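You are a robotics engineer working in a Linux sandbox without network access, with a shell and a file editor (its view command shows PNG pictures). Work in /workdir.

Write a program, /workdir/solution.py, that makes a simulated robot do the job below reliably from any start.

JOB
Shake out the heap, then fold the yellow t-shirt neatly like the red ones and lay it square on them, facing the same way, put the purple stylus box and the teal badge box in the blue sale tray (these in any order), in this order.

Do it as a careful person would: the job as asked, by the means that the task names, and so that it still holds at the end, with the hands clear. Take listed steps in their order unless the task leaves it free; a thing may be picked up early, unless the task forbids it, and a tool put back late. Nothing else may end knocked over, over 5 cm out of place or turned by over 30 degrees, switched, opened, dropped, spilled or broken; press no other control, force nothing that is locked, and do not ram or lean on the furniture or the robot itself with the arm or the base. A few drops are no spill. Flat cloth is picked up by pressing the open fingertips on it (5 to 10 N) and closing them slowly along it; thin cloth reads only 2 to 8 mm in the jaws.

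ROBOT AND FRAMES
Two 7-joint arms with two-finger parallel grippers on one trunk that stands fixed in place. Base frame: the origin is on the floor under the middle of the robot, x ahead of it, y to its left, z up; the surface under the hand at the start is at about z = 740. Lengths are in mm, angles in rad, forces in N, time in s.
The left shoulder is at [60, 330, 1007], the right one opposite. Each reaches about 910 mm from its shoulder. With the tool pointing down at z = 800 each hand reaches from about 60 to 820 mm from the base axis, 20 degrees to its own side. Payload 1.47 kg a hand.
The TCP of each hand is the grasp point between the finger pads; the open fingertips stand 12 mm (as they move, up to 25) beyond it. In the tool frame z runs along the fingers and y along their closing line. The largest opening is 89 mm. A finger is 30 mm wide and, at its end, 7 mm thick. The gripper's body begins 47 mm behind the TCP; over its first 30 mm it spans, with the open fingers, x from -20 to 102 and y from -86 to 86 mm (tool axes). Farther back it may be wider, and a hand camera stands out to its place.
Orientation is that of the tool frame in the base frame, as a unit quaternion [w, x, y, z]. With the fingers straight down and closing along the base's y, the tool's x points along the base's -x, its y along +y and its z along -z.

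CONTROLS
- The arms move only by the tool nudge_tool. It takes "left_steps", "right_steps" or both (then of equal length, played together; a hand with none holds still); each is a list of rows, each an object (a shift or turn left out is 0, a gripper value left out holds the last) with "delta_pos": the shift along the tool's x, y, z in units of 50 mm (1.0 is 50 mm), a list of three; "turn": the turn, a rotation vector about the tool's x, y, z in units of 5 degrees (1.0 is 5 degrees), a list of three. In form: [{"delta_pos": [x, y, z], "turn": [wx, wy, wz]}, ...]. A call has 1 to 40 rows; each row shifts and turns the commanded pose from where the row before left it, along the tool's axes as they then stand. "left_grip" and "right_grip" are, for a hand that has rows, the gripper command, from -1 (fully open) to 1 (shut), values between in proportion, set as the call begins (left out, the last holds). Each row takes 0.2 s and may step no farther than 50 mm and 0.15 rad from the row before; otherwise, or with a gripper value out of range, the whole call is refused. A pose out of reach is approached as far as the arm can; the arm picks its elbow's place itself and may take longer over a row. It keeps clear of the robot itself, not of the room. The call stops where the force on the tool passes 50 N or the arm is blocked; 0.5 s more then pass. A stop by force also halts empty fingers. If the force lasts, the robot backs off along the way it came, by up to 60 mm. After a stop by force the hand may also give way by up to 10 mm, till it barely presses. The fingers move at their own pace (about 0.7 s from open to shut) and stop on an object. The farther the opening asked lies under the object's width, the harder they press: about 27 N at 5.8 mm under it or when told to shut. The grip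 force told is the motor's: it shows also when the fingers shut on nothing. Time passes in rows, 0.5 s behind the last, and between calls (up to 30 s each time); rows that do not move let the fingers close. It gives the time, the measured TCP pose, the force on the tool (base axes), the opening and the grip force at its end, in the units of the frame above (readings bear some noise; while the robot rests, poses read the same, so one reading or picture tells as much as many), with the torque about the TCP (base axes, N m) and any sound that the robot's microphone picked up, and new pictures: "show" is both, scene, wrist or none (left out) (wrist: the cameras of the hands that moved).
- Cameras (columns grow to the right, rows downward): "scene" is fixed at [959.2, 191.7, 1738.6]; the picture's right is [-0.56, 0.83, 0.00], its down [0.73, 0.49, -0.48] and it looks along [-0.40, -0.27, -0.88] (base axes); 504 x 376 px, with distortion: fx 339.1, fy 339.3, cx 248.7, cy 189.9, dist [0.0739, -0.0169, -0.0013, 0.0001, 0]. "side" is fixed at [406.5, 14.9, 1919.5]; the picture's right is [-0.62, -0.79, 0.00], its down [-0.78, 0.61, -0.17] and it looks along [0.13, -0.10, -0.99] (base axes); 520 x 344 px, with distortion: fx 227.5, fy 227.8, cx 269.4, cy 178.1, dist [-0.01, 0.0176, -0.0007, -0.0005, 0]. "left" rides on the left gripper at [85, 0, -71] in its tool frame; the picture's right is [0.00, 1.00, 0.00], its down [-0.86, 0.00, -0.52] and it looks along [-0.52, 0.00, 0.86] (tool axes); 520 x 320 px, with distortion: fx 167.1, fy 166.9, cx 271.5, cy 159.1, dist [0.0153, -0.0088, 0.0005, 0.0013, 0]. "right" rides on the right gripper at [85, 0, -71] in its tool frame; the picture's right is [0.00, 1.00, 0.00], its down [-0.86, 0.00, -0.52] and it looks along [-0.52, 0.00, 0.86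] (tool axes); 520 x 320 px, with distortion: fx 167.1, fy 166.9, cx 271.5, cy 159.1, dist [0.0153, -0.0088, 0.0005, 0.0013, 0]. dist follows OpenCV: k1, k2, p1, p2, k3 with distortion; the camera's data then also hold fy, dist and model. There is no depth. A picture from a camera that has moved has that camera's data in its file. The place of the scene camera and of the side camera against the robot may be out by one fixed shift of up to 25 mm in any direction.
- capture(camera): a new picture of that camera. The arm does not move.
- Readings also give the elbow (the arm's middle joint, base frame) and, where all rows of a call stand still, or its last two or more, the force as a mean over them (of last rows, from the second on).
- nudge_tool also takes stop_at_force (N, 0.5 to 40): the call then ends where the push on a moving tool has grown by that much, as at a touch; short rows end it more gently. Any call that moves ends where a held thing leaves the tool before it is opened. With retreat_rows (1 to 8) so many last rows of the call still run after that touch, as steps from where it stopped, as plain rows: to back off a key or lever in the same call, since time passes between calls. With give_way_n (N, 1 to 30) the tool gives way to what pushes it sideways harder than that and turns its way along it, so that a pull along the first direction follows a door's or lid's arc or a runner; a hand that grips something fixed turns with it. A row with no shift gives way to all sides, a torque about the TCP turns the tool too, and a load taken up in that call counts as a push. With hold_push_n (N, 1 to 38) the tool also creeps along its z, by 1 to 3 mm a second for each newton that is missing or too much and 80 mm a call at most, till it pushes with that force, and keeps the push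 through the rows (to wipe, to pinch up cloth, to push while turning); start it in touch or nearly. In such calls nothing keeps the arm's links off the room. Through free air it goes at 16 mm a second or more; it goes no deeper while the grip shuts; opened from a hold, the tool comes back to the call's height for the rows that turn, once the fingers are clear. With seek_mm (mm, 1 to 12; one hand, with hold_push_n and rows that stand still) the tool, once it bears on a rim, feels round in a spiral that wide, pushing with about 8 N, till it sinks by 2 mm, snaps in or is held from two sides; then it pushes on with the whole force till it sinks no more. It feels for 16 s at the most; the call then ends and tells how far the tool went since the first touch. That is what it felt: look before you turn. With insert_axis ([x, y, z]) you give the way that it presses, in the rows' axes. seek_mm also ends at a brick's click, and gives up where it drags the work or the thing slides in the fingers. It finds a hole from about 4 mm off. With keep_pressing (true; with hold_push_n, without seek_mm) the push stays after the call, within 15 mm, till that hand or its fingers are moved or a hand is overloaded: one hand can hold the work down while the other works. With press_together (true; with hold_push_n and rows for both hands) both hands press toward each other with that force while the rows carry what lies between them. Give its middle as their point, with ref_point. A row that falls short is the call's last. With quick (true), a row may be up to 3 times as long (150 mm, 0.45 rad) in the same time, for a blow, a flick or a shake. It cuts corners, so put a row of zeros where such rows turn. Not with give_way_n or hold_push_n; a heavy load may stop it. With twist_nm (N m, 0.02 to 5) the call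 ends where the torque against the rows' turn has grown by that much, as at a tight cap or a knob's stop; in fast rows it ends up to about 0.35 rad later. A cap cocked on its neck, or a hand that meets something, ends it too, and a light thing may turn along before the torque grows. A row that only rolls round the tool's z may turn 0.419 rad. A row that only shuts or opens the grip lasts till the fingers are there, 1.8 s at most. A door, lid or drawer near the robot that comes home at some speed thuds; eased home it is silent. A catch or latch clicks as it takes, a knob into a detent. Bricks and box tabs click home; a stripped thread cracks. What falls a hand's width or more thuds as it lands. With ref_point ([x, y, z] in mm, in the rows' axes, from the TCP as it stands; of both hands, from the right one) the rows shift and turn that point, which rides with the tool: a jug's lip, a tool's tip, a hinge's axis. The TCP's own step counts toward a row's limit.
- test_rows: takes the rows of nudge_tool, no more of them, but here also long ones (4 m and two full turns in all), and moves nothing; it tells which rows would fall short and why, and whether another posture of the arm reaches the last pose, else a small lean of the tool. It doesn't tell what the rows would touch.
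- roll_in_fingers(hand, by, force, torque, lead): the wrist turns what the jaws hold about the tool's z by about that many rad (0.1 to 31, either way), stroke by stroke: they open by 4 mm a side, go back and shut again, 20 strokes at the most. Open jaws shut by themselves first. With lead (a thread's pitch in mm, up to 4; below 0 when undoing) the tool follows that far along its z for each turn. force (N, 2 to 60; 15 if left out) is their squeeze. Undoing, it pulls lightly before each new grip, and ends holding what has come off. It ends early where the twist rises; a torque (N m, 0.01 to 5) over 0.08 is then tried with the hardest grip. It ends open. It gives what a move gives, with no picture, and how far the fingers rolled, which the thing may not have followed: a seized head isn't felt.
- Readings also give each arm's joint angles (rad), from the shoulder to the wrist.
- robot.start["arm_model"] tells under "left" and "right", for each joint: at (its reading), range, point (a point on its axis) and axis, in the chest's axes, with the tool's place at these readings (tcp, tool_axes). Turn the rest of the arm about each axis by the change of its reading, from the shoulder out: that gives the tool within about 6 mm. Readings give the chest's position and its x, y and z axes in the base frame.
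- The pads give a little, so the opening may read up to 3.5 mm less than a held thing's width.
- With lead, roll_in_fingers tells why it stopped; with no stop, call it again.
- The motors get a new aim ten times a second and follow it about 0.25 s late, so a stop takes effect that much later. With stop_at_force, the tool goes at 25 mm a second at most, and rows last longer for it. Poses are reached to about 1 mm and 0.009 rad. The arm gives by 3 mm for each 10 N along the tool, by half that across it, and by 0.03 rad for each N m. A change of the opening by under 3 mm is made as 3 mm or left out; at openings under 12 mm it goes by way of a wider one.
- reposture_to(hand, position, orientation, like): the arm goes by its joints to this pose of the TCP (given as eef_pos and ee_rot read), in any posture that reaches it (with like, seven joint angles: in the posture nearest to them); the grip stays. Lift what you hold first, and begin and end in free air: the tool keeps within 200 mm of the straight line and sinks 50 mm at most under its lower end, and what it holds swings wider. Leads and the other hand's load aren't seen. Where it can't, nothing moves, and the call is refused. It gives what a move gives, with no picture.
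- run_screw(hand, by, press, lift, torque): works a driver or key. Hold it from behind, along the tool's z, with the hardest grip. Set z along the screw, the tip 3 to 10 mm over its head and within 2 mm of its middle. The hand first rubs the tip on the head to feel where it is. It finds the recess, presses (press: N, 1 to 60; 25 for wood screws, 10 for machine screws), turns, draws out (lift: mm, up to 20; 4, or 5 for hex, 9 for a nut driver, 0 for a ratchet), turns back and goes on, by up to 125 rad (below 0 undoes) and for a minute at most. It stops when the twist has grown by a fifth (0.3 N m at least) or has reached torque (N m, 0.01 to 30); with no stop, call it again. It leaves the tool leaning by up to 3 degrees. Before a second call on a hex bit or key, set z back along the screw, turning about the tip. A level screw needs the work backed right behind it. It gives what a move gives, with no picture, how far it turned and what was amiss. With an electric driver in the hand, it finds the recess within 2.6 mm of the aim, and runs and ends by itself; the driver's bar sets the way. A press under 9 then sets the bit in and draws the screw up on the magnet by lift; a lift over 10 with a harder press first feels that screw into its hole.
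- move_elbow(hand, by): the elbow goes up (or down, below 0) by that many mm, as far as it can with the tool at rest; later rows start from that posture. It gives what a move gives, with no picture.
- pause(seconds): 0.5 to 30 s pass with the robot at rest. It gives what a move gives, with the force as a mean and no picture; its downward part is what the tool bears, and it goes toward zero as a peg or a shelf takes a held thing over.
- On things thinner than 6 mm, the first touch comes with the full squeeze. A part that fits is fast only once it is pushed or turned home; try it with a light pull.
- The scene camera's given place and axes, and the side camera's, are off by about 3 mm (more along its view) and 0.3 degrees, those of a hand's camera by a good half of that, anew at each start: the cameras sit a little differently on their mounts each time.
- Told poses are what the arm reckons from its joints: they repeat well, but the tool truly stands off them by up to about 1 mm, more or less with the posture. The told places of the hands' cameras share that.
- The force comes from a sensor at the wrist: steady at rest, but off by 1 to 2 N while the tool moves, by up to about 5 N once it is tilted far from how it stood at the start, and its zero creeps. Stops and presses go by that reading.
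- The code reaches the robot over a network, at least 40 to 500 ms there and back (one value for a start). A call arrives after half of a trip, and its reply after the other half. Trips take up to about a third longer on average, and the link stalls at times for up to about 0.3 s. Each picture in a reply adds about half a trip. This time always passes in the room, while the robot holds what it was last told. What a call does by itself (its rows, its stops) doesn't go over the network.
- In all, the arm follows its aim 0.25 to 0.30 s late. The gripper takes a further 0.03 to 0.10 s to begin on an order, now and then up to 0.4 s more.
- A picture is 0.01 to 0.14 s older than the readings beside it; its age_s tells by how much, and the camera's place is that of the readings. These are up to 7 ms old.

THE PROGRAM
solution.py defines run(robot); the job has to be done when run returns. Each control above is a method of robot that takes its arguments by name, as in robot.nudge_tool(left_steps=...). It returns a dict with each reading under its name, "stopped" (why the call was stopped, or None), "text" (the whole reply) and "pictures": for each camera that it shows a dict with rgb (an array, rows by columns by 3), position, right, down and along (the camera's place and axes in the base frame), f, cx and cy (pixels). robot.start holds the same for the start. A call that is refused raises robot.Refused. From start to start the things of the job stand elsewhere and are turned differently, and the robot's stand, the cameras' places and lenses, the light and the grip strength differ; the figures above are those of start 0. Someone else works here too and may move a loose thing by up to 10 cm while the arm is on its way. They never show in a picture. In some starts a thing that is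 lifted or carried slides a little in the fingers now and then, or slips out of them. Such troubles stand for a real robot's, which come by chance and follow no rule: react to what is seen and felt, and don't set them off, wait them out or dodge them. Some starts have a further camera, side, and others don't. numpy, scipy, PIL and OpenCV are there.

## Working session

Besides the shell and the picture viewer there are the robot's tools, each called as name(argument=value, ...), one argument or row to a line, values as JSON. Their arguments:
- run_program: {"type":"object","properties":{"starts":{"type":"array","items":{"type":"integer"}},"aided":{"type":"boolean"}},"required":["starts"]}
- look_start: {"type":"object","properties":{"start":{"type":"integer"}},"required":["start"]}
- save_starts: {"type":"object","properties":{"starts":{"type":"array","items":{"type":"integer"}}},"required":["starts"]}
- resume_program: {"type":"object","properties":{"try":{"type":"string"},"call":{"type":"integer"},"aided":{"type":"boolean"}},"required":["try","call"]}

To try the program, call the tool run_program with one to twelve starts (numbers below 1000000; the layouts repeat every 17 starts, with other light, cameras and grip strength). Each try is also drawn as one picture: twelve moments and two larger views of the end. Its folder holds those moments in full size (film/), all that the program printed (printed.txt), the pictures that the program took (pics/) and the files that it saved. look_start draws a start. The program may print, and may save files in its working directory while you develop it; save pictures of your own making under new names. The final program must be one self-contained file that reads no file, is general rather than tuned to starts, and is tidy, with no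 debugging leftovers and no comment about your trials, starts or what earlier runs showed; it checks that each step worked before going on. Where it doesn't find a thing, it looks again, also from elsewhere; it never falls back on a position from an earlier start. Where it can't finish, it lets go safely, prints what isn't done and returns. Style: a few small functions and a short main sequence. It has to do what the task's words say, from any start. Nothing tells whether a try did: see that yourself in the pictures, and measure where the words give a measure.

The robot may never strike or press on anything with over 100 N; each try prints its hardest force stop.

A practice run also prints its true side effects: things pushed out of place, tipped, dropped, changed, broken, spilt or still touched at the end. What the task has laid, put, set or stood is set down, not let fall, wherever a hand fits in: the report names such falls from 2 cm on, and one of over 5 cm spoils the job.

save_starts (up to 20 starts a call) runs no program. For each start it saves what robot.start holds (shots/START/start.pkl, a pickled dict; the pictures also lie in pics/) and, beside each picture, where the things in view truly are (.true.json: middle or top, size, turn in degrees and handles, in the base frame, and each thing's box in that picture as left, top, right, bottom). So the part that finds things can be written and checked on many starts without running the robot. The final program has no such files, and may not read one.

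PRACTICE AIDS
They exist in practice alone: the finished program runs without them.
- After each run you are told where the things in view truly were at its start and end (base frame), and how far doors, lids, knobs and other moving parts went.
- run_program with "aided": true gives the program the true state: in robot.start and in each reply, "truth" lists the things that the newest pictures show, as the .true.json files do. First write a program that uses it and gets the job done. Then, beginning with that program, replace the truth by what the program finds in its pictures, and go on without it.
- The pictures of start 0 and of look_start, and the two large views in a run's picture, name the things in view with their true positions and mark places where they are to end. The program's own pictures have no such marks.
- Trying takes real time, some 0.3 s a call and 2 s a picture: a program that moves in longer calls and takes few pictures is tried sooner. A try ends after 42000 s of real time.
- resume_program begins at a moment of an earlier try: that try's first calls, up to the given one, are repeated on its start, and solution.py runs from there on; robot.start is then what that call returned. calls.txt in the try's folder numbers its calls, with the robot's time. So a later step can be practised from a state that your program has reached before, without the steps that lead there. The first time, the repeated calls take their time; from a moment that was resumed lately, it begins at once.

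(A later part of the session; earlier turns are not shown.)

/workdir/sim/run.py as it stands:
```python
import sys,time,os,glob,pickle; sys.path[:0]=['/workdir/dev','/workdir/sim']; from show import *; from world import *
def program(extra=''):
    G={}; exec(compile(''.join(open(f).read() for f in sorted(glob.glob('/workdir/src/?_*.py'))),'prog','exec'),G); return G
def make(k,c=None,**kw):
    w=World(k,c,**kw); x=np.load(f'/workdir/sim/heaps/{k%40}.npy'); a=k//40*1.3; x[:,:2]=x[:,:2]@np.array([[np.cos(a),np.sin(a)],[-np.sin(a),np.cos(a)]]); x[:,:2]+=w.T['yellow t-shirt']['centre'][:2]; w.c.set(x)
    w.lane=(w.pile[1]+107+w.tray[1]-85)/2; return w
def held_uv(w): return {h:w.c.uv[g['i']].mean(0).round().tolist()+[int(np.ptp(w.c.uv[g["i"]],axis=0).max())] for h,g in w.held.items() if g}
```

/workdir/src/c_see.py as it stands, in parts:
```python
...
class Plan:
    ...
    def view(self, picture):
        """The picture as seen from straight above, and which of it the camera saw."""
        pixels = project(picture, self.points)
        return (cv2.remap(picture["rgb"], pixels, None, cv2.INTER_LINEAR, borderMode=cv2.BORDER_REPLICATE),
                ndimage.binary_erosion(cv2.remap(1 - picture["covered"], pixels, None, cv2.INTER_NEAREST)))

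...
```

```bash
cd /workdir; cat src/d_open.py
```

```text
# ---------------------------------------------------------------- shaking out

class Room:
    """The free lane of the table between the pile and the tray: its near end, its middle and the line to fold on."""

    def __init__(self, pile, tray):
        self.pile = pile
        self.near = pile.middle[0] - pile.length / 2 - 32
        self.lane = (pile.middle[1] + tray.middle[1]) / 2 + 10
        self.line = np.clip(0, pile.middle[1] + 395, tray.middle[1] - 295)

    def aside(self, hand):
        """A pose that leaves the lane to the other hand."""
        return pose([400, np.clip(self.lane + 470 * SIDE[hand], -480, 520)], 330, 0)


def look_at_lane(arms, room, height=4):
    pictures = photograph(arms, {hand: pose([room.near + 210, room.line + 130 * SIDE[hand]], 385, 0, 18) for hand in HANDS})
    return Sight(pictures, [room.near + 300, room.lane], 1000, height)


def find_shirt(arms, room):
    """A sight of the whole shirt: from over the lane, or else from over one part of the table after another."""
    def whole(picture):
        with contextlib.suppress(Trouble):
            sight = Sight([picture], picture["position"], 1000, 8)
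            return sight if sight.hidden < 30 else None

    with contextlib.suppress(Trouble):
        sight = look_at_lane(arms, room)
        if sight.hidden < 60 and abs(sight.middle[1] - room.lane) < 260:
            return sight
    arms.move({"left": room.aside("left")})
    points = [(room.near + x, room.lane + y) for x, y in ((330, -380), (420, -380), (420, -560), (440, -150), (440, 100), (150, -300), (150, 0))]
    return search(arms, "right", points, 480, whole, "yellow shirt")


def trail(arms, room, sight):
    """The right hand lifts the shirt by one point, shakes it and trails it across the table. Gives the point's new place."""
    start, end = np.array([[room.near + 370, room.lane - 360], [room.near + 240, room.lane + 220]])
    grip = tip_grip("right", sight, sight.nearest([room.near, room.lane]))
    arms.move({"left": room.aside("left")})
    pinch(arms, {"right": grip}, 34, 170)
    heading = np.clip(grip[3], -45, 110)
    top = pose(start + [0, 40], 640, heading)
    low = raised(top, -140)
    poses = [raised(grip, 200), low, top, low, top, low, top, pose(start, 560, heading), pose(start + 0.85 * (end - start), 70, heading), pose(end, 14, heading)]
    carry(arms, [{"right": at} for at in poses], [400, 600] + [720] * 5 + [200, 420, 220])
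    release(arms, ["right"])
    return [end]


def spread(arms, room, sight, points):
    """Lifts the shirt by two tips, pulls it taut, shakes it and lays it toward the robot. Gives the tips' new places and the taut length."""
    right, left = sorted(points, key=lambda point: point[1])
    turn = wrap(90 - bearing(left - right))
    grips = {"left": tip_grip("left", sight, left, turn), "right": tip_grip("right", sight, right, turn)}
    pinch(arms, grips, 40)
    line, x, y = Line(grips), room.near + 330, room.lane
    carry(arms, line.rising(x, y, 500), 550)
    line.span = 620
    arms.attempt(line.at(x, y, 500), 25, stop_at_force=2.5)
    taut = distance(arms.tip("left"), arms.tip("right"))
    line.span = taut - 22
    stations = line.shaking(x, x + 160, y, 540) + [line.at(x + 170, y, 450)]
    line.span = min(taut - 32, 490)
    carry(arms, stations + [line.at(x + 90, y, 310), line.at(x - 190, y, 50), line.at(x - 265, y, 8)], [700] * 5 + [110, 300, 330, 220])
    release(arms, HANDS)
    return [arms.pose[hand][:2] for hand in HANDS], taut


def next_pair(sight, ends, taut):
    """The tip that hung lowest, and the one farthest from it or else a held end that a hem's edge joins to it."""
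    if len(ends) < 2:
        low = sight.farthest(ends[0] if ends else sight.middle)
        return low, sight.farthest(low)
    low = sight.tip(sight.outline[:, 0])
    near, far = sorted((sight.nearest(1.5 * end - 0.5 * sight.middle) for end in ends), key=lambda end: distance(end, low))
    straight = np.abs(sight.gap(np.linspace(low, near, 20)[2:-2])).max() < 24
    return low, near if taut < 525 and 275 < distance(near, low) < 365 and straight else far


def hem_grips(hem, way, turn):
    """Grips just inside the hem's corners; way is the side of the cut that the left hand takes."""
    grips = {}
    for hand in HANDS:
        side = way * SIDE[hand]
        point = hem.at(hem.extreme([side, -1], HEM * side, 35) + [-19 * side, 6])
        grips[hand] = pinch_pose(hand, point, heading_for(hand, point, hem.angle + 90, turn), 0)
    return grips


def lay_from_hem(arms, room, grips):
    """Shakes the shirt by its hem and lays it away from the robot."""
    pinch(arms, grips)
    line, x, y = Line(grips), room.near, room.line
    stations = line.rising(x + 200, y, 520)
    line.span = min(line.span + 22, 318)
    stations += line.shaking(x + 170, x - 10, y, 590) + [line.at(x - 15, y, 505), line.at(x + 42, y, 420), line.at(x + 430, y, 40)]
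    line.span -= 5
    carry(arms, stations + [line.at(x + 462, y, 10), line.at(x + 462, y, 3)], [550] * 4 + [700] * 5 + [110, 200, 280, 150, 50])
    release(arms, HANDS)


def turn_hem(arms, room, grips, angle):
    """Lays the hem down fore and aft, so that the hands can take its corners the other way round."""
    pinch(arms, grips)
    line, x, way = Line(grips), 510, np.sign(90 - angle)
    line.span = min(line.span, 314)
    y = np.clip(50 * way, room.lane - 120, room.lane + 120)
    carry(arms, line.rising(x, y - 170 * way, 500, angle) + [line.at(x, y - 190 * way, 200, angle), line.at(x, y - 25 * way, 35, angle), line.at(x, y, 3, angle)],
          [500] * 4 + [350, 280, 100])
    release(arms, HANDS)


def work_from_hem(arms, room, hem, face_down):
    """Lays the shirt out face down by its hem; where the hands would have to cross for that, it only turns it and says so."""
    way = -1 if face_down else 1
    turn = wrap(90 - 90 * way - hem.angle)
    if abs(turn) < 115:
        lay_from_hem(arms, room, hem_grips(hem, way, turn))
        return False
    angle = 0 if turn > 0 else 180
    turn_hem(arms, room, hem_grips(hem, -way, wrap(turn + 180) + angle - 90), angle)
    return True


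def ready_to_fold(shirt, room):
    placed = abs(wrap(shirt.angle - 180)) < 10 and distance(shirt.at(NECK * [0, 1]), [room.near + 15, room.line]) < 50
    return placed and lies_flat(shirt) and not shirt.shows_print()


def shake_out(arms, room):
    """Works the shirt open till it lies flat on its face with the collar toward the robot.

    What hangs lowest is a corner, so each spread gives a better pair of points for the next, till the hem shows.
    """
    ends, taut, by_hem, spreads, turned = [], 0, 0, 0, False
    for _ in range(MOST_MOVES):
        sight = find_shirt(arms, room)
        hem = find_hem(sight)
        if hem and ready_to_fold(fit_shirt(hem), room):
            return fit_shirt(hem)
        pair = next_pair(sight, ends, taut)
        by_hem = by_hem + 1 if hem else 0
        try:
            if by_hem % 5:
                turned, ends, spreads = work_from_hem(arms, room, hem, turned or not hem.shows_print()), [], 0
            elif abs(sight.middle[1] - room.lane) > 260 or distance(*pair) < 220 or spreads > 5:
                turned, spreads = False, 0
                ends = trail(arms, room, sight)
            else:
                turned, spreads = False, spreads + 1
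                ends, taut = spread(arms, room, sight, pair)
        except Trouble:
            ends = ends if lay_down(arms, room) else []
    raise Trouble("the shirt could not be spread out flat")


def lay_down(arms, room):
    """Lets go of the cloth; a hand that has lifted it brings it down in the lane first. Tells whether the cloth stayed where it was."""
    lifted = [hand for hand in HANDS if 0.8 < arms.width(hand) < 20 and arms.pose[hand][2] > TABLE + 90]
    for hand in set(HANDS) - set(lifted):
        arms.attempt({hand: [arms.pose[hand]] * 2 + [arms.shifted(hand, dz=max(0, TABLE + 200 - arms.pose[hand][2]))]}, [100, 100, 300], 60)
        if lifted:
            arms.attempt({hand: room.aside(hand)}, 300)
    if lifted:
        spots = {hand: [room.near + 250, room.lane + 120 * SIDE[hand]] for hand in lifted}
        arms.attempt({hand: [pose(np.add(spot, [120, 0]), arms.pose[hand][2] - TABLE, arms.pose[hand][3]), pose(spot, 40, arms.pose[hand][3])]
                      for hand, spot in spots.items()}, 300)
        arms.attempt({hand: [arms.pose[hand]] * 2 + [arms.shifted(hand, dz=150)] for hand in lifted}, [100, 100, 300], 60)
    return not lifted
```

```bash
cd /workdir; cat src/e_fold.py src/f_boxes.py dev/logger.py dev/x4.py dev/lg.sh
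```

```text
# ---------------------------------------------------------------- folding and stacking

def side_of(hand):
    """The side of the cut that lies toward a hand when the collar is toward the robot."""
    return -SIDE[hand]


def cuff(shirt, side):
    """The outermost point of a sleeve, as (out from the middle line, up from the hem)."""
    return shirt.extreme([side, 0], [230 * side, 330], 110) * [side, 1]


def draw_out_sleeves(arms, shirt, hands):
    """Pinches cuffs and draws them outward till the sleeves lie straight."""
    grips, ends = {}, {}
    for hand in hands:
        side = side_of(hand)
        outline, tip = shirt.local(shirt.sight.outline) * [side, 1], cuff(shirt, side)
        u, v = outline[(outline[:, 0] > tip[0] - 12) & (distance(outline, tip) < 110)].mean(0)
        heading = wrap(shirt.angle - 180) + 90 * SIDE[hand]
        grips[hand] = pose(shirt.at([side * (u - 4), v]), 0.5, heading)
        ends[hand] = pose(shirt.at([side * max(u - 4, 243), np.clip(v, 300, 345)]), 10, heading)
    pinch(arms, grips, 40)
    carry(arms, [{hand: raised(at, 8) for hand, at in ends.items()}, {hand: raised(at, -6) for hand, at in ends.items()}], [110, 70])
    release(arms, hands, 40)


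def fold_side(arms, shirt, far, crease):
    """Folds one side onto the back along a line of the cut: one hand takes the hem's corner, the other the sleeve."""
    near, side, ahead = HANDS[far == "left"], side_of(far), wrap(shirt.angle - 180)
    level = shirt.extreme([side, -2], HEM * side, 45)[1]
    corner = np.array([shirt.flank(side, level + 25, level + 70) - 6, level + 22])
    u, v = cuff(shirt, side)
    sleeve = np.array([min(u - 16, 222), np.clip(v, 330, 362)])
    grips = {far: pinch_pose(far, shirt.at(corner * [side, 1]), ahead), near: tilted(shirt.at(sleeve * [side, 1]), 0.5, ahead + 45 * SIDE[far], 20)}
    inward = -side * shirt.axes[0]
    fold_over(arms, grips, {far: np.r_[(2 * (corner[0] - crease) - 10) * inward, 9], near: np.r_[(2 * (sleeve[0] - crease) - 68) * inward, 14]})


def fold_in_half(arms, sight, strip):
    """Folds the hem end over onto the collar end."""
    outline, grips = strip.local(sight.outline), {}
    for hand in HANDS:
        inset = (strip.width / 2 - 30) * SIDE[hand]
        end = np.median(outline[(outline[:, 0] > 0) & (np.abs(outline[:, 1] - inset) < 15), 0])
        grips[hand] = pinch_pose(hand, strip.at(end - 7, inset), strip.angle + 90 * SIDE[hand], 1)
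    way = -(2 * (strip.length - FOLDED_LENGTH) - 60) * toward(strip.angle)
    fold_over(arms, grips, {hand: np.r_[way, 17] for hand in HANDS}, 50)


def fold(arms, room, shirt):
    """Folds the shirt that lies on its face: both sides, then in half. Gives the block that it then makes."""
    if min(cuff(shirt, side)[0] for side in (-1, 1)) < 240:
        draw_out_sleeves(arms, shirt, HANDS)
        shirt = fit_shirt(Frame(look_at_lane(arms, room), shirt.origin, shirt.angle))
    fold_side(arms, shirt, "right", FOLDED_WIDTH / 2)
    shirt = fit_shirt(Frame(look_at_lane(arms, room), shirt.origin, shirt.angle), EDGE[:, 0] < 60)
    fold_side(arms, shirt, "left", np.clip(FOLDED_WIDTH - shirt.flank(1, 250, 420), 94, 114))
    sight = look_at_lane(arms, room, 8)
    fold_in_half(arms, sight, Block(sight.outline))
    return Block(look_at_lane(arms, room, 12).outline)


def stack(arms, pack, pile):
    """Lifts the folded shirt by its far edge and rolls it down onto the pile, toward the robot, which turns it face up."""
    inset, hang = pack.width / 2 - 28, pack.length

    def station(block, ahead, height):
        return {hand: tilted(block.at(ahead, inset * SIDE[hand]), height, block.angle - 90, 20 * (hand == "left")) for hand in HANDS}

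    pinch(arms, station(pack, hang / 2 - 10, 3), 60)
    top = PILE_HEIGHT + hang + 30
    carry(arms, [station(pack, hang / 2 - 60, 125), station(pack, hang / 2 - 150, hang + 10), station(pack, hang / 2 - 150, top)]
          + [station(pile, hang / 2 + 14, top)] * 3, [220, 250, 250, 300, 300, 300])
    carry(arms, [station(pile, hang / 2 + 14 - hang * back, PILE_HEIGHT + hang * up) for back, up in ((0.02, 0.97), (0.40, 0.68), (0.73, 0.33))]
          + [station(pile, 21 - hang / 2, PILE_HEIGHT + 14)], [120, 170, 170, 130])
    release(arms, HANDS, 56)

# ---------------------------------------------------------------- boxes

def locate_box(arms, name, guesses=()):
    return search(arms, "left", [*guesses, *half_of_table("left")], 400, lambda picture: find_box(picture, name), name)


def box_grip(name, middle, angle, tray):
    """The heading and span of a grip across the box, or along it where a finger would come too near the tray."""
    _, length, width, _ = BOXES[name]
    fingers = [middle + side * (width / 2 + 25) * toward(angle + 90) + end * 15 * toward(angle) for side in (-1, 1) for end in (-1, 1)]
    heading, span = (angle, width) if tray.beyond(fingers).min() > 8 else (angle + 90, length)
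    return heading_for("left", middle, heading), span


def touch_down(arms, hand, at, force=4):
    """Lowers a hand from above a pose till it meets something. Gives the fingertips' height there."""
    arms.attempt({hand: at}, 25, stop_at_force=force)
    return arms.tip(hand)[2] - TABLE


def pick_box(arms, name, middle, angle, tray):
    """Takes a box from above. Gives the jaws' span on it."""
    heading, span = box_grip(name, middle, angle, tray)
    found = find_box(photograph(arms, {"left": pose(middle, 110, heading)})[0], name)
    if found is None or distance(found[0], middle) > 40:
        raise Trouble(f"the {name} is no longer where it was")
    middle, angle = found
    heading, span = box_grip(name, middle, angle, tray)
    arms.move({"left": [pose(middle, 70, heading), pose(middle, 48, heading)]}, [400, 150], min(span + 28, JAWS))
    if touch_down(arms, "left", pose(middle, 13, heading)) > 17:
        raise Trouble(f"a finger met something beside the {name}")
    arms.move({"left": [arms.pose["left"]] * 3 + [pose(middle, 50, heading), pose(middle, 110, heading)]}, [100, 100, 100, 120, 250], span - 5)
    check_box(arms, name, span)
    return span


def check_box(arms, name, span):
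    if abs(arms.width("left") - span) > 4.4 or arms.reply["left_grasp_force"] < 5:
        raise Trouble(f"the {name} is not in the hand")


def place_box(arms, name, span, tray, side):
    """Sets the box down in one half of the tray, with its long side along the tray's axis."""
    slot = tray.at(0, 33 * side)
    heading = heading_for("left", slot, tray.angle + (90 if span == BOXES[name][1] else 0))
    arms.move({"left": [pose(slot, 110, heading), pose(slot, 60, heading)]}, [300, 150])
    check_box(arms, name, span)
    if touch_down(arms, "left", pose(slot, 12, heading), 3) > 36:
        raise Trouble(f"the {name} met something above the tray's floor")
    arms.move({"left": [arms.pose["left"]] * 2 + [pose(slot, 60, heading), pose(slot, 120, heading)]}, [100, 100, 120, 400], span + 10)


def sell_box(arms, name, side):
    tray = find_tray(arms)
    middle, angle = locate_box(arms, name)
    if tray.beyond(middle) > -25:
        span = pick_box(arms, name, middle, angle, tray)
        place_box(arms, name, span, tray, side)
        tray = find_tray(arms, [tray.middle - [60, 0]])
        if tray.beyond(locate_box(arms, name, [tray.middle - [60, 0]])[0]) > -25:
            raise Trouble(f"the {name} is not in the tray")


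import time as _time
class _Logged:
    def __init__(s, robot):
        s._r = robot; s.start = robot.start; s.Refused = robot.Refused; s.n = 0; s.truth = {}; s.note(robot.start)
    def note(s, r):
        for t in r.get("truth", []) or []:
            if isinstance(t, dict) and not ("red" in t.get("name", "") and t["centre"][2] < 760): s.truth[t["name"]] = t
    def __getattr__(s, name):
        f = getattr(s._r, name)
        def call(**k):
            import inspect
            t0 = _time.time(); r = f(**k); s.n += 1; s.note(r)
            who = "<".join([q.function for q in inspect.stack(0)[1:9] if q.function not in ("play", "move", "attempt", "run", "<module>") and q.function[0] not in "<_"][:3])
            if "left_eef_pos" in r:
                rows = len(k.get("left_steps") or k.get("right_steps") or [])
                line = f"{s.n} {_time.strftime('%H:%M')} {who} rows={rows} t={r['time_s']} real={_time.time()-t0:.0f} " + " ".join(
                    f"{h[0].upper()}{np.round(r[h+'_eef_pos']).astype(int).tolist()} F{np.round(r[h+'_wrist_force']).astype(int).tolist()} w{r[h+'_width']}".replace(", ", ",") for h in HANDS if name != "nudge_tool" or h + "_steps" in k) + (f" STOP {r['stopped'][:110]}" if r["stopped"] else "")
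                for word in ("thud", "short", "sound", "hear"):
                    if word in r.get("text", ""): i = r["text"].index(word); line += " | " + r["text"][max(0, i - 60):i + 80].replace("\n", " ")
                _say(line)
            for t in r.get("truth", []) or []:
                if isinstance(t, dict) and "yellow" in t.get("name", ""): _say("      " + str({a: b for a, b in t.items() if a not in ("name", "box")}).replace(".0,", ",").replace(".0]", "]").replace(", ", ","))
            return r
        return call
def _say(*a):
    open("log.txt", "a").write(" ".join(map(str, a)) + "\n")
def _blk(b): return f"block {np.round(b.middle)} {b.angle:.1f} {b.length:.0f}x{b.width:.0f}"
def _sh(s): return f"shirt {np.round(s.at([0, 0]))} {s.angle:.1f} score {s.matches(EDGE, NORMALS).mean():.2f} flat {lies_flat(s)} print {s.shows_print()} cuffs {np.round(cuff(s, -1))} {np.round(cuff(s, 1))}"


def see(arms, room):
    s = look_at_shirt(arms, room); h = find_hem(s); _say("hem found", bool(h))
    return fit_shirt(h or Frame(s, np.array([room.near + 467, room.line]), 180))

def run(robot):
    robot = _Logged(robot); arms = Arms(robot); pile = find_pile(arms); room = Room(pile, find_tray(arms)); _say(_blk(pile), room.near, room.lane, room.line)
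    hem = find_hem(look_at_shirt(arms, room)); _say(_sh(hem))
    lay_from_hem(arms, room, hem_grips(hem, -1, wrap(180 - hem.angle)))
    shirt = see(arms, room); _say(_sh(shirt))
    for _ in range(2):
        if min(abs(cuff(shirt, k)[0]) for k in (-1, 1)) > 238: break
        try: draw_out_sleeves(arms, shirt)
        except Trouble as e: _say("TROUBLE", e); release(arms, HANDS)
        shirt = see(arms, room); _say(_sh(shirt))
    fold_side(arms, shirt, "right", 104)
    shirt.sight = look_at_shirt(arms, room); L = shirt.local(shirt.sight.outline); edge = np.median(L[(L[:, 0] > 0) & (abs(L[:, 1] - 220) < 170), 0]); _say("edge", edge)
    fold_side(arms, shirt, "left", 208 - edge)
    strip = Block(look_at_shirt(arms, room, 8).outline); _say(_blk(strip))
    fold_in_half(arms, strip, 236)
    pack = Block(look_at_shirt(arms, room, 12).outline); _say(_blk(pack))
    stack(arms, pack, pile)
    P = photograph(arms, {"left": pose([450, 200], 285, 0), "right": overhead(pile.middle - [40, 0], 400)})
    _say(_blk(Block(Sight(P[1:], pile.middle, 500, 52).outline)), "pile", _blk(pile))
    photograph(arms, {"right": pose(pile.middle + [60, 170], 130, 90, 0)})
#!/bin/bash
# compact log: drop repeated truth lines, shorten the rest
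python3 - "$@" <<'P'
import sys,re
for d in sys.argv[1:]:
    print('==',d); last=None
    for l in open(d+'/log.txt'):
        l=l.rstrip()
        if l.startswith('      {'):
            t=eval(l); k=(str(t.get('own_corners')).replace(' ',''),str(t.get('neck')).replace(' ',''),t.get('lies_open'),t.get('top_z'))
            if k!=last and not __import__('os').environ.get('Q'): print('       ',*k)
            last=k
        else: print(l.replace('<_run_code','').replace('<_run_module_as_main','').replace('_run_code','')[:int(__import__('os').environ.get('W',200))])
P
```

```bash
cd /workdir; ls sim runs; cat sim/t7.py; sed -n 1,200p sim/*robot*.py 2>/dev/null | head -150; cat dev/x3.py
```

```text
runs:
002_start1
003_start2
003_start5
003_start7
004_start1
004_start3
005_start1
006_start1
007_start1
008_start0
008_start11
008_start16
008_start5
009_start1

sim:
cloth.py
heaps
jit.py
mkheaps.py
run.py
showpol.py
t1.py
t2.py
t3.py
t4.py
t5.py
t6.py
t7.py
t8.py
world.py
from run import *
import traceback
G={}; exec(''.join(open(f).read() for f in sorted(glob.glob(sys.argv[3]+'/?_*.py')))+open('/workdir/dev/logger.py').read(),G); tag=os.path.basename(sys.argv[3])
c=Cloth(kb=float(os.environ.get('KB',0.004)),drag=0.003,damp=1.0,ndamp=0.8,seam=0.0,mu=0.4,muc=0.3); G['MOST_MOVES']=9; os.makedirs(f'/tmp/pol/{tag}',exist_ok=True)
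for k in range(int(sys.argv[1]),int(sys.argv[2])):
    w=make(k,c,verbose=False); ims=[]; log=[]; looks=[]; G['_say']=lambda *a:log.append(' '.join(map(str,a))); t=time.time()
    F={n:G.setdefault('o_'+n,G[n]) for n in('find_shirt','release','spread','lay_from_hem','turn_hem','trail','lay_down')}; note=['']
    def look(*a,**kw):
        s=F['find_shirt'](*a,**kw); ims.append(lab(c.view(c=(560,w.lane-50),res=2.6,half=400),f'{k} {w.lies_open()} '+note[0])); looks.append((dict(w.reply(None,H)['pictures']),c.x.copy(),{h:w.p[h] for h in H},note[0])); return s
    def rel(*a,**kw): note[0]+=str(list(held_uv(w).values())).replace('.0','').replace(' ',''); F['release'](*a,**kw)
    def wrapf(n):
        def f(*a,**kw): note[0]=n[:5:2]; log.append('>> '+n[:5:2]+' '+(str(sys.exc_info()[1]) if n=='lay_down' else '')); r=F[n](*a,**kw); log.append('   '+note[0]+' '+(str(round(r[1])) if n=='spread' else '')); return r
        return f
    G.update(find_shirt=look,release=rel,**{n:wrapf(n) for n in list(F)[2:]})
    try:
        arms=G['Arms'](w); room=G['Room'](G['find_pile'](arms),G['find_tray'](arms)); G['shake_out'](arms,room); res='ok'
    except G['Trouble'] as e: res=str(e)
    except Exception: res=traceback.format_exc()
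    open(f'/tmp/pol/{tag}/{k}.txt','w').write('\n'.join(log+w.warn)+'\n'); pickle.dump((ims,looks),open(f'/tmp/pol/{tag}/{k}.pk','wb'))
    print(k,res,len(ims),round(w.awake),round(time.time()-t),' '.join(l[3:6] for l in log if l[:2]=='>>'),flush=True)

def probe(robot, arms, paths):
    try: r = robot.test_rows(**arms.steps(arms.timed(paths, 700)))
    except robot.Refused as e: return "refused " + str(e)
    import re
    return "ok" if "every row" in r["text"] else " ".join(f"{a[0]}:{'meet' if 'meet' in b else b[:60]} {c}" for a, b, c in re.findall(r"(\w+) hand would fall short: [^(]*\(([^;]*); short by ([\d.]+)", r["text"])) or r["text"][:200]

def probes(robot, arms):
    for xe, yc in ((195, -35), (240, -45), (245, 25), (295, 60)):
      for k in (-1, 1):
        far, near = ("left", "right") if k > 0 else ("right", "left"); X = lambda v: xe + 10 + 467 - v
        for u, hd, tl in ((240, 0, 0), (215, 0, 0), (215, 0, 25), (240, 90 * k, 25), (215, 45 * k, 20)):
            path = lambda x, u, hd, tl: [pose([x, yc + k * u], 120, hd, tl), pose([x, yc + k * u], 0, hd, tl), pose([x, yc + k * 104], 0.72 * (u - 104), hd, tl), pose([x, yc + k * (220 - u - 40)], 10, hd, tl)]
            g = pinch_pose(far, np.array([X(22), yc + k * 168]), 0)
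            _say("probe", xe, yc, k, u, hd, tl, "far", g[3:], probe(robot, arms, {near: path(X(360), u, hd, tl), far: path(X(22), 168, g[3], g[4])}))
    for px, py in ((406, -524), (357, -535), (344, -543), (449, -447), (455, -318)):
        for tl in (15, 25, 35):
            st = lambda x, y, z: {h: pose([x, y + 78 * SIDE[h]], z, -90, tl * (h == "left")) for h in HANDS}
            S = [st(px + 80, -30, 120), st(px + 80, -30, 0), st(px, -30, 300), st(px + 120, py, 305), st(px + 20, py, 205), st(px - 105, py, 56)]
            _say("carry", px, py, tl, probe(robot, arms, {h: [s[h] for s in S] for h in HANDS}))

def run(robot):
    robot = _Logged(robot); arms = Arms(robot); T = dict(robot.truth)
    if abs(T["sale tray"]["top"][0] - 676) < 2: probes(robot, arms)
    pile = find_pile(arms); pile = find_pile(arms, [pile.middle]); t = T["folded red t-shirt"]
    _say("pile", np.round(pile.middle - t["centre"][:2]), round(wrap(pile.angle - t["yaw"], 90), 1), round(pile.length), round(pile.width))
    for name, side in zip(BOXES, (-1, 1)):
        try: sell_box(arms, name, side)
        except Trouble as e: _say("TROUBLE", e); arms.attempt({"left": arms.shifted("left", dz=100)}, 200, 89)
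        _say(robot.truth[name], robot.truth["sale tray"])
```

```bash
cd /workdir; cat sim/run.py sim/world.py; cat shots/4/pics/000_scene.true.json | head -c 2500
```

```text
import sys,time,os,glob,pickle; sys.path[:0]=['/workdir/dev','/workdir/sim']; from show import *; from world import *
def program(extra=''):
    G={}; exec(compile(''.join(open(f).read() for f in sorted(glob.glob('/workdir/src/?_*.py'))),'prog','exec'),G); return G
def make(k,c=None,**kw):
    w=World(k,c,**kw); x=np.load(f'/workdir/sim/heaps/{k%40}.npy'); a=k//40*1.3; x[:,:2]=x[:,:2]@np.array([[np.cos(a),np.sin(a)],[-np.sin(a),np.cos(a)]]); x[:,:2]+=w.T['yellow t-shirt']['centre'][:2]; w.c.set(x)
    w.lane=(w.pile[1]+107+w.tray[1]-85)/2; return w
def held_uv(w): return {h:w.c.uv[g['i']].mean(0).round().tolist()+[int(np.ptp(w.c.uv[g["i"]],axis=0).max())] for h,g in w.held.items() if g}
"""The robot's API on my own cloth model (idealised pinch, no rigid things but pile, board and tray as obstacles)."""
import sys, json, pickle, numpy as np, cv2
sys.path[:0]=['/workdir/dev','/workdir/sim']; import kin, geo
from cloth import Cloth
from scipy.spatial.transform import Rotation as Rot
H=('left','right')
def truth(start):
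    d=pickle.load(open(f'/workdir/shots/{start%17}/start.pkl','rb')); T={}
    for c in d['pictures']:
        for t in json.load(open(f'/workdir/shots/{start%17}/pics/000_{c}.true.json'))['things']:
            if 'red' in t['name'] and t['centre'][2]<760 and t['name'] in T: continue
            T[t['name']]=t
    return d,T
def tip(w): return 25-13*(w/89)**2.6
def seg(a,b,c,d):
    t=np.linspace(0,1,9)[:,None]; return np.linalg.norm((a+t*(b-a))[:,None]-(c+t*(d-c)),axis=2).min()
class World:
    class Refused(Exception): pass
    def __init__(s,start,cloth=None,verbose=True):
        d,s.T=truth(start); s.rng=np.random.RandomState(start); s.c=cloth or Cloth(); s.verbose=verbose; s.warn=[]; s.film=[]
        s.p={h:np.array(d[h+'_eef_pos']) for h in H}; s.R={h:Rot.from_quat(np.roll(d[h+'_ee_rot'],-1)) for h in H}; s.q={h:np.array(d[h+'_joint angles']) for h in H}
        s.w={h:89. for h in H}; s.wt=dict(s.w); s.held={h:None for h in H}; s.t=0; s.n=0; s.awake=0; s.calm=99; s.F={h:np.zeros(3) for h in H}; s.lat=s.rng.uniform(0.1,0.6)
        r=s.T['folded red t-shirt']['centre']; y=s.T['sale tray']['top']; s.pile=np.array(r[:2]); s.xe=y[0]-440; s.tray=y
        s.c.boxes([((r[0]-116,r[1]-102,700),(r[0]+116,r[1]+102,781),14,0.6),((y[0]-240,y[1]-85,700),(y[0]+80,y[1]+85,749),12,0.6),((y[0]-75,y[1]-80,700),(y[0]+75,y[1]+80,777),10,0.5)],s.xe)
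        s.cam=d['pictures']['left']; s.start=dict(d); s.start['truth']=list(s.T.values()); s.onstep=None; s.rays=None
    def say(s,*a):
        s.warn.append(' '.join(map(str,a)))
        if s.verbose: print('!! call',s.n,*a)
    def heap(s,seed):
        c=s.c; g=np.random.RandomState(seed); at=np.array(s.T['yellow t-shirt']['centre'][:2]); c.boxes_keep=c.j.nbox[0]; c.j.nbox[0]=1
        c.flat(at,g.uniform(0,360),g.choice([-1,1])); i=np.where(np.linalg.norm(c.uv-[g.uniform(-120,120),g.uniform(60,380)],axis=1)<20)[0]
        for to,T in(((0,0,520),1.6),((0,0,0),0.8),((0,0,-400),1.6)):
            x0=c.x[i]; n=int(T/c.DT)
            for k in range(1,n+1): c.step(i,x0+np.array(to)*(1-np.cos(np.pi*k/n))/2)
        for k in range(60): c.step()
        x=c.x; x[:,:2]+=at-x[:,:2].mean(0); c.set(x); c.j.nbox[0]=c.boxes_keep
    def grab(s,h):
        x=s.c.x; l=s.R[h].inv().apply(x-s.p[h]); w=s.w[h]; t=tip(w)
        d=np.hypot(np.maximum(abs(l[:,0])-15,0),np.maximum(abs(l[:,1])-w/2,0)); ok=(l[:,2]<t+14)&(l[:,2]>-35)
        o=s.held[H[1-H.index(h)]]
        if o is not None: ok[o['i']]=False
        i=np.where(ok&(d<5))[0]
        if len(i)<4: i=np.where(ok&(d<10))[0]
        if not len(i): s.w[h]=0.; return
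        to=l[i].copy(); mid=np.clip(l[i,1].mean(),-w/2,w/2); half=np.abs(l[i,1]-mid).max()
        to[:,1]=(l[i,1]-mid)*0.45; to[:,2]-=0.85*(half-abs(l[i,1]-mid))+2
        from scipy.sparse.csgraph import connected_components
        k=connected_components(np.linalg.norm(s.c.uv[i][:,None]-s.c.uv[i],axis=2)<30)[0]
        s.held[h]=dict(i=i,a=l[i],b=to,t=s.t); s.w[h]=min(3.3+0.35*max(len(i)-6,0)+1.5*(k-1),14)
    def tick(s):
        s.t+=0.02; I=[];X=[]
        for h in H:
            if s.wt[h]<1 and s.w[h]>14.5: s.grab(h)
            elif s.wt[h]>s.w[h]+3: s.held[h]=None; s.w[h]=s.wt[h]
            elif s.wt[h]>=1: s.w[h]=s.wt[h]
            g=s.held[h]
            if g:
                k=min((s.t-g['t'])/0.6,1); x=s.p[h]+s.R[h].apply(g['a']+(g['b']-g['a'])*k); x[:,2]=np.maximum(x[:,2],741.3); I.append(g['i']); X.append(x)
        if I: s.calm=0
        if s.calm<25:
            s.c.step(*((np.concatenate(I),np.vstack(X)) if I else ())); s.awake+=0.02
            s.calm=s.calm+1 if np.percentile(s.c.speed(),97)<12 else 0
            if s.onstep: s.onstep(s)
        for h in H: s.F[h]=0.7*s.F[h]+0.3*(s.c.j.F[s.held[h]['i'],:3].sum(0)/20*1.25 if s.held[h] else 0)
    def check(s,h,p,R):
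        s.q[h],e=kin.ik(h,p,R.as_matrix(),s.q[h]*[1,1,.8,1,.9,1,1],25)
        if e>2:
            q=s.q[h]*[1,1,.3,1,.3,1,1]; q[3]=max(q[3],1.2); q,e2=kin.ik(h,p,R.as_matrix(),q,80)
            if e2<e: s.q[h],e=q,e2
        return e
    def clearance(s):
        C={}
        for h in H:
            x,R,P,A=kin.fk(h,s.q[h]); C[h]=[(P[0]-[0,0,267],P[0],65),(P[0],P[3],60),(P[3],P[4],55),(P[4],P[6],50),(P[6],x-70*R[:,2],42),(x-62*R[:,2]-65*R[:,1],x-62*R[:,2]+65*R[:,1],22),(x-62*R[:,2],x-62*R[:,2]+80*R[:,0],22)]
        own=min(seg(*C[h][0][:2],*b[:2])-65-b[2] for h in H for b in C[h][3:])
        return min(own,min(seg(*a[:2],*b[:2])-a[2]-b[2] for a in C['left'] for b in C['right']))
    def nudge_tool(s,**k):
        s.n+=1; path={}; N=0; stopped=None
        for _ in range(int(s.lat/2/0.02)): s.tick()
        for h in H:
            rows=k.get(h+'_steps')
            if not rows: continue
            if len(rows)>40 or N not in(0,len(rows)): raise s.Refused('rows')
            N=len(rows); p,R=s.p[h],s.R[h]; P=[p]; Q=[R]
            for row in rows:
                d=50*np.array(row.get('delta_pos',[0,0,0.])); t=np.radians(5*np.array(row.get('turn',[0,0,0.]))); m=3 if k.get('quick') else 1
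                if np.linalg.norm(d)>50*m+1e-6 or np.linalg.norm(t)>0.15*m+1e-6: raise s.Refused(f'row too long {d} {t}')
                p=p+R.apply(d); R=R*Rot.from_rotvec(t); P.append(p); Q.append(R)
            path[h]=(np.array(P),Rot.concatenate(Q))
        dur=np.full(N,0.2); step=np.max([np.linalg.norm(np.diff(P,axis=0),axis=1) for P,_ in path.values()],0)
        if k.get('stop_at_force'): dur=np.maximum(dur,step/25)
        if any(h+'_grip' in k for h in path) and step[0]<0.05 and any(abs(44.5*(1-k[h+'_grip'])-s.w[h])>8 for h in path if h+'_grip' in k): dur[0]=1.0
        T=np.r_[0,np.cumsum(dur)]; a=b=0.; t=0; end=T[-1]; F0={h:s.F[h].copy() for h in H}; row=-1; worst={}; near=1e9; gripped=False
        from scipy.spatial.transform import Slerp
        sl={h:Slerp(T,Q) for h,(P,Q) in path.items()}; f={h:[P[0].copy(),P[0].copy()] for h,(P,Q) in path.items()}
        while t<end+0.5:
            t+=0.02; u=float(np.clip(t-0.11,0,end)); a+=(u-a)*0.22; b+=(a-b)*0.22
            if t>0.12 and not gripped:
                gripped=True
                for h in path:
                    if h+'_grip' in k: s.wt[h]=44.5*(1-k[h+'_grip'])
            for h,(P,Q) in path.items():
                aim=np.array([np.interp(u,T,P[:,i]) for i in range(3)]); f[h][0]+=(aim-f[h][0])*0.22; f[h][1]+=(f[h][0]-f[h][1])*0.22
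                s.p[h]=f[h][1].copy(); s.R[h]=sl[h](min(b,T[-1]))
                if k.get('stop_at_force') and not stopped and np.linalg.norm(s.F[h]-F0[h])>k['stop_at_force']: stopped='the force on the tool changed by as much as was asked'; end=min(u,end)
            r=np.searchsorted(T,b)
            if r!=row or t>=end+0.5:
                row=r
                for h in path:
                    e=s.check(h,s.p[h],s.R[h])
                    if e>max(worst.get(h,(0,))[0],3): worst[h]=(round(e),s.p[h].round(),s.q[h].round(1))
                near=min(near,s.clearance())
            s.tick()
        for h,(P,Q) in path.items(): s.p[h]=np.array([np.interp(end,T,P[:,i]) for i in range(3)]); s.R[h]=sl[h](end)
        for h,v in worst.items(): s.say(h,'short',*v)
        if near<5: s.say('arms close',round(near))
        for h in H:
            if np.linalg.norm(s.F[h])>12: s.say(h,'pulls',s.F[h].round())
        for _ in range(int(s.lat/2/0.02)): s.tick()
        return s.reply(stopped,list(path) if k.get('show') in('wrist','both') else [])
    def reposture_to(s,hand,position,orientation,like):
        s.n+=1; s.p[hand]=np.array(position,float); s.R[hand]=Rot.from_quat(np.roll(orientation,-1)); s.q[hand],e=kin.ik(hand,s.p[hand],s.R[hand].as_matrix(),like); s.t+=4; return s.reply()
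    def pause(s,seconds):
        s.n+=1
        for _ in range(int(seconds/0.02)): s.tick()
        return s.reply()
    def capture(s,camera): s.n+=1; return s.reply(None,[camera])
    def reply(s,stopped=None,cams=()):
        r=dict(stopped=stopped,text='',time_s=round(s.t,1),pictures={c:s.picture(c) for c in cams if c in H}); x=s.c.x; K=s.c.key
        for h in H: r.update({h+'_eef_pos':s.p[h].round(1).tolist(),h+'_ee_rot':np.roll(s.R[h].as_quat(),1).tolist(),h+'_wrist_force':s.F[h].round(1).tolist(),h+'_width':round(s.w[h],1),h+'_joint angles':s.q[h].tolist()})
        r['truth']=[dict(name='yellow t-shirt',own_corners=x[[K[k] for k in('H0','H1','S0','S1')]].round().tolist(),neck=x[K['N']].round().tolist(),lies_open=s.lies_open())]
        return r
    def lies_open(s):
        c=s.c; P=np.c_[(c.x[:,:2]-c.x[:,:2].min(0))/3,c.x[:,2]]; a=(c.raster(P[c.tri],300,300)[...,3]>=0).sum()*9
        e=c.uv[c.tri[c.face<0]]; p,q=e[:,1]-e[:,0],e[:,2]-e[:,0]; return round(a/np.abs(p[:,0]*q[:,1]-p[:,1]*q[:,0]).sum()*2,2)
    def picture(s,h):
        R=s.R[h]; p={k:s.cam[k] for k in('f','fy','cx','cy','dist')}
        p.update(position=s.p[h]+R.apply([85,0,-71]),right=R.apply([0,1,0]),down=R.apply([-0.856,0,-0.517]),along=R.apply([-0.517,0,0.856]))
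        if s.rays is None:
            u,v=np.meshgrid(np.arange(520.),np.arange(320.)); s.rays=cv2.undistortPoints(np.stack([u,v],-1).reshape(-1,1,2),np.array([[p['f'],0,p['cx']],[0,p['fy'],p['cy']],[0,0,1]]),np.array(p['dist'])).reshape(320,520,2)
        D=p['along']+s.rays[...,:1]*p['right']+s.rays[...,1:]*p['down']; o=p['position']; hit=lambda z:(o+D*((z-o[2])/np.minimum(D[...,2:],-1e-3)))
        P=hit(740); depth=(740-o[2])/np.minimum(D[...,2],-1e-3); im=np.empty((320,520,3)); im[:]=(165,152,142); im*=(1+0.08*np.sin(P[...,:1]/90+P[...,1:2]/140)); im[P[...,0]<s.xe]=(45,42,40)
        im[(abs(P[...,0]-s.tray[0]+80)<160)&(abs(P[...,1]-s.tray[1])<85)]=(205,155,95); Q=hit(770); im[(abs(Q[...,0]-s.tray[0])<75)&(abs(Q[...,1]-s.tray[1])<80)]=(55,78,135)
        for z in(745,760,781): Q=hit(z); m=(abs(Q[...,0]-s.pile[0])<116)&(abs(Q[...,1]-s.pile[1])<102); im[m]=(190,72,55); depth[m]=((z-o[2])/np.minimum(D[...,2],-1e-3))[m]
        x=s.c.x; uv=geo.proj(p,x); z=(x-o)@p['along']; bad=(uv[:,0]==-99)[s.c.tri].any(1); tri=np.c_[uv,z][s.c.tri]; tri[bad]=0
        buf=s.c.raster(tri,520,320); buf[buf[...,2]>depth+3]=(0,0,1e9,-1); m,col=s.c.colour(buf); im[m]=col
        zz=np.where(m,o[2]+D[...,2]*buf[...,2],740).astype(np.float32); im*=(1-np.clip((cv2.GaussianBlur(zz,(0,0),2)-zz)*0.1,0,0.45))[...,None]
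        for g in(-1,1):
            w=s.w[h]/2; t=tip(s.w[h]); F=np.array([[a,g*b,c] for a in(-15,15) for b,c in((w,t),(w+7,t),(w,-20),(w+22,-20),(w+25,-45),(30,-47))])
            cv2.fillConvexPoly(im,cv2.convexHull(geo.proj(p,s.p[h]+R.apply(F)).astype(np.int32)),(35,32,30))
        im[290:]=(190,180,170); im=cv2.GaussianBlur(im,(0,0),0.9)+s.rng.normal(0,2.5,im.shape)
        p['rgb']=np.clip(im,0,255).astype(np.uint8); return p
{"time_s": 0.0, "things": [{"name": "yellow t-shirt", "centre": [675.0, -559.0, 775.0], "corners": [[701.0, -469.0, 750.0], [558.0, -507.0, 744.0], [661.0, -662.0, 745.0], [787.0, -606.0, 747.0]], "top_z": 867.0, "own_corners": [[595.0, -566.0, 742.0], [667.0, -537.0, 741.0], [706.0, -654.0, 741.0], [605.0, -495.0, 743.0]], "lies_open": 0.17, "neck": [775.0, -597.0, 742.0], "box": [66, 150, 140, 201]}, {"name": "purple stylus box", "centre": [518.0, 279.0, 761.0], "size": [60.0, 40.0, 24.0], "yaw": -88.0, "tilt": 0, "foot_top_z": [749.0, 773.0], "box": [349, 250, 377, 275]}, {"name": "sale tray", "top": [638.0, 277.0, 753.0], "size": [154.0, 144.0], "yaw": -91.0}, {"name": "teal badge box", "centre": [379.0, 303.0, 760.0], "size": [70.0, 40.0, 28.0], "yaw": 151.0, "tilt": 9, "foot_top_z": [740.0, 780.0], "box": [372, 216, 402, 240]}, {"name": "sale board", "centre": [558.0, 278.0, 744.0], "size": [170.0, 320.0, 9.0], "yaw": -91.0, "tilt": 0, "foot_top_z": [740.0, 749.0], "box": [303, 218, 406, 347]}, {"name": "blue sale tray", "centre": [638.0, 277.0, 763.0], "size": [160.0, 150.0, 28.0], "yaw": -91.0, "tilt": 0, "foot_top_z": [749.0, 777.0], "box": [307, 261, 386, 342]}, {"name": "folded red t-shirt", "centre": [341.0, -504.0, 771.0], "size": [215.0, 244.0, 21.0], "yaw": -88.0, "tilt": 0, "foot_top_z": [761.0, 781.0], "box": [137, 86, 214, 148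]}]}
```

```bash
cd /workdir/sim; export OMP_NUM_THREADS=1 OPENBLAS_NUM_THREADS=1; cat > /tmp/d1.py <<'E'
import sys; sys.path[:0]=['/workdir/sim']
from run import *
G=program(); w=make(4,verbose=True); arms=G['Arms'](w); ims=[]
for pt in [(290,-430),(410,-400),(300,-560)]:
    p=G['photograph'](arms,{'right':G['overhead'](pt,440)})[0]
    plan=G['Plan'](p['position'],1000,41); rgb,seen=plan.view(p)
    m=G['largest'](G['ndimage'].binary_opening(G['red'](*np.moveaxis(rgb,-1,0))&seen,iterations=2))
    print(pt,m.sum()*4,(G['ndimage'].binary_dilation(m,iterations=2)&~seen).sum(), G['find_block'](p,G['red'],41,(170,290)))
    im=np.clip(rgb*150,0,255).astype(np.uint8); im[~seen]//=3; im[m]=(255,0,255); ims.append(im)
from PIL import Image
Image.fromarray(np.hstack(ims)).save('/workdir/view/a.png')
E
python3 /tmp/d1.py
```

```text
(290, -430) 45620 38 None
(410, -400) 35780 185 None
(300, -560) 44784 28 None
```

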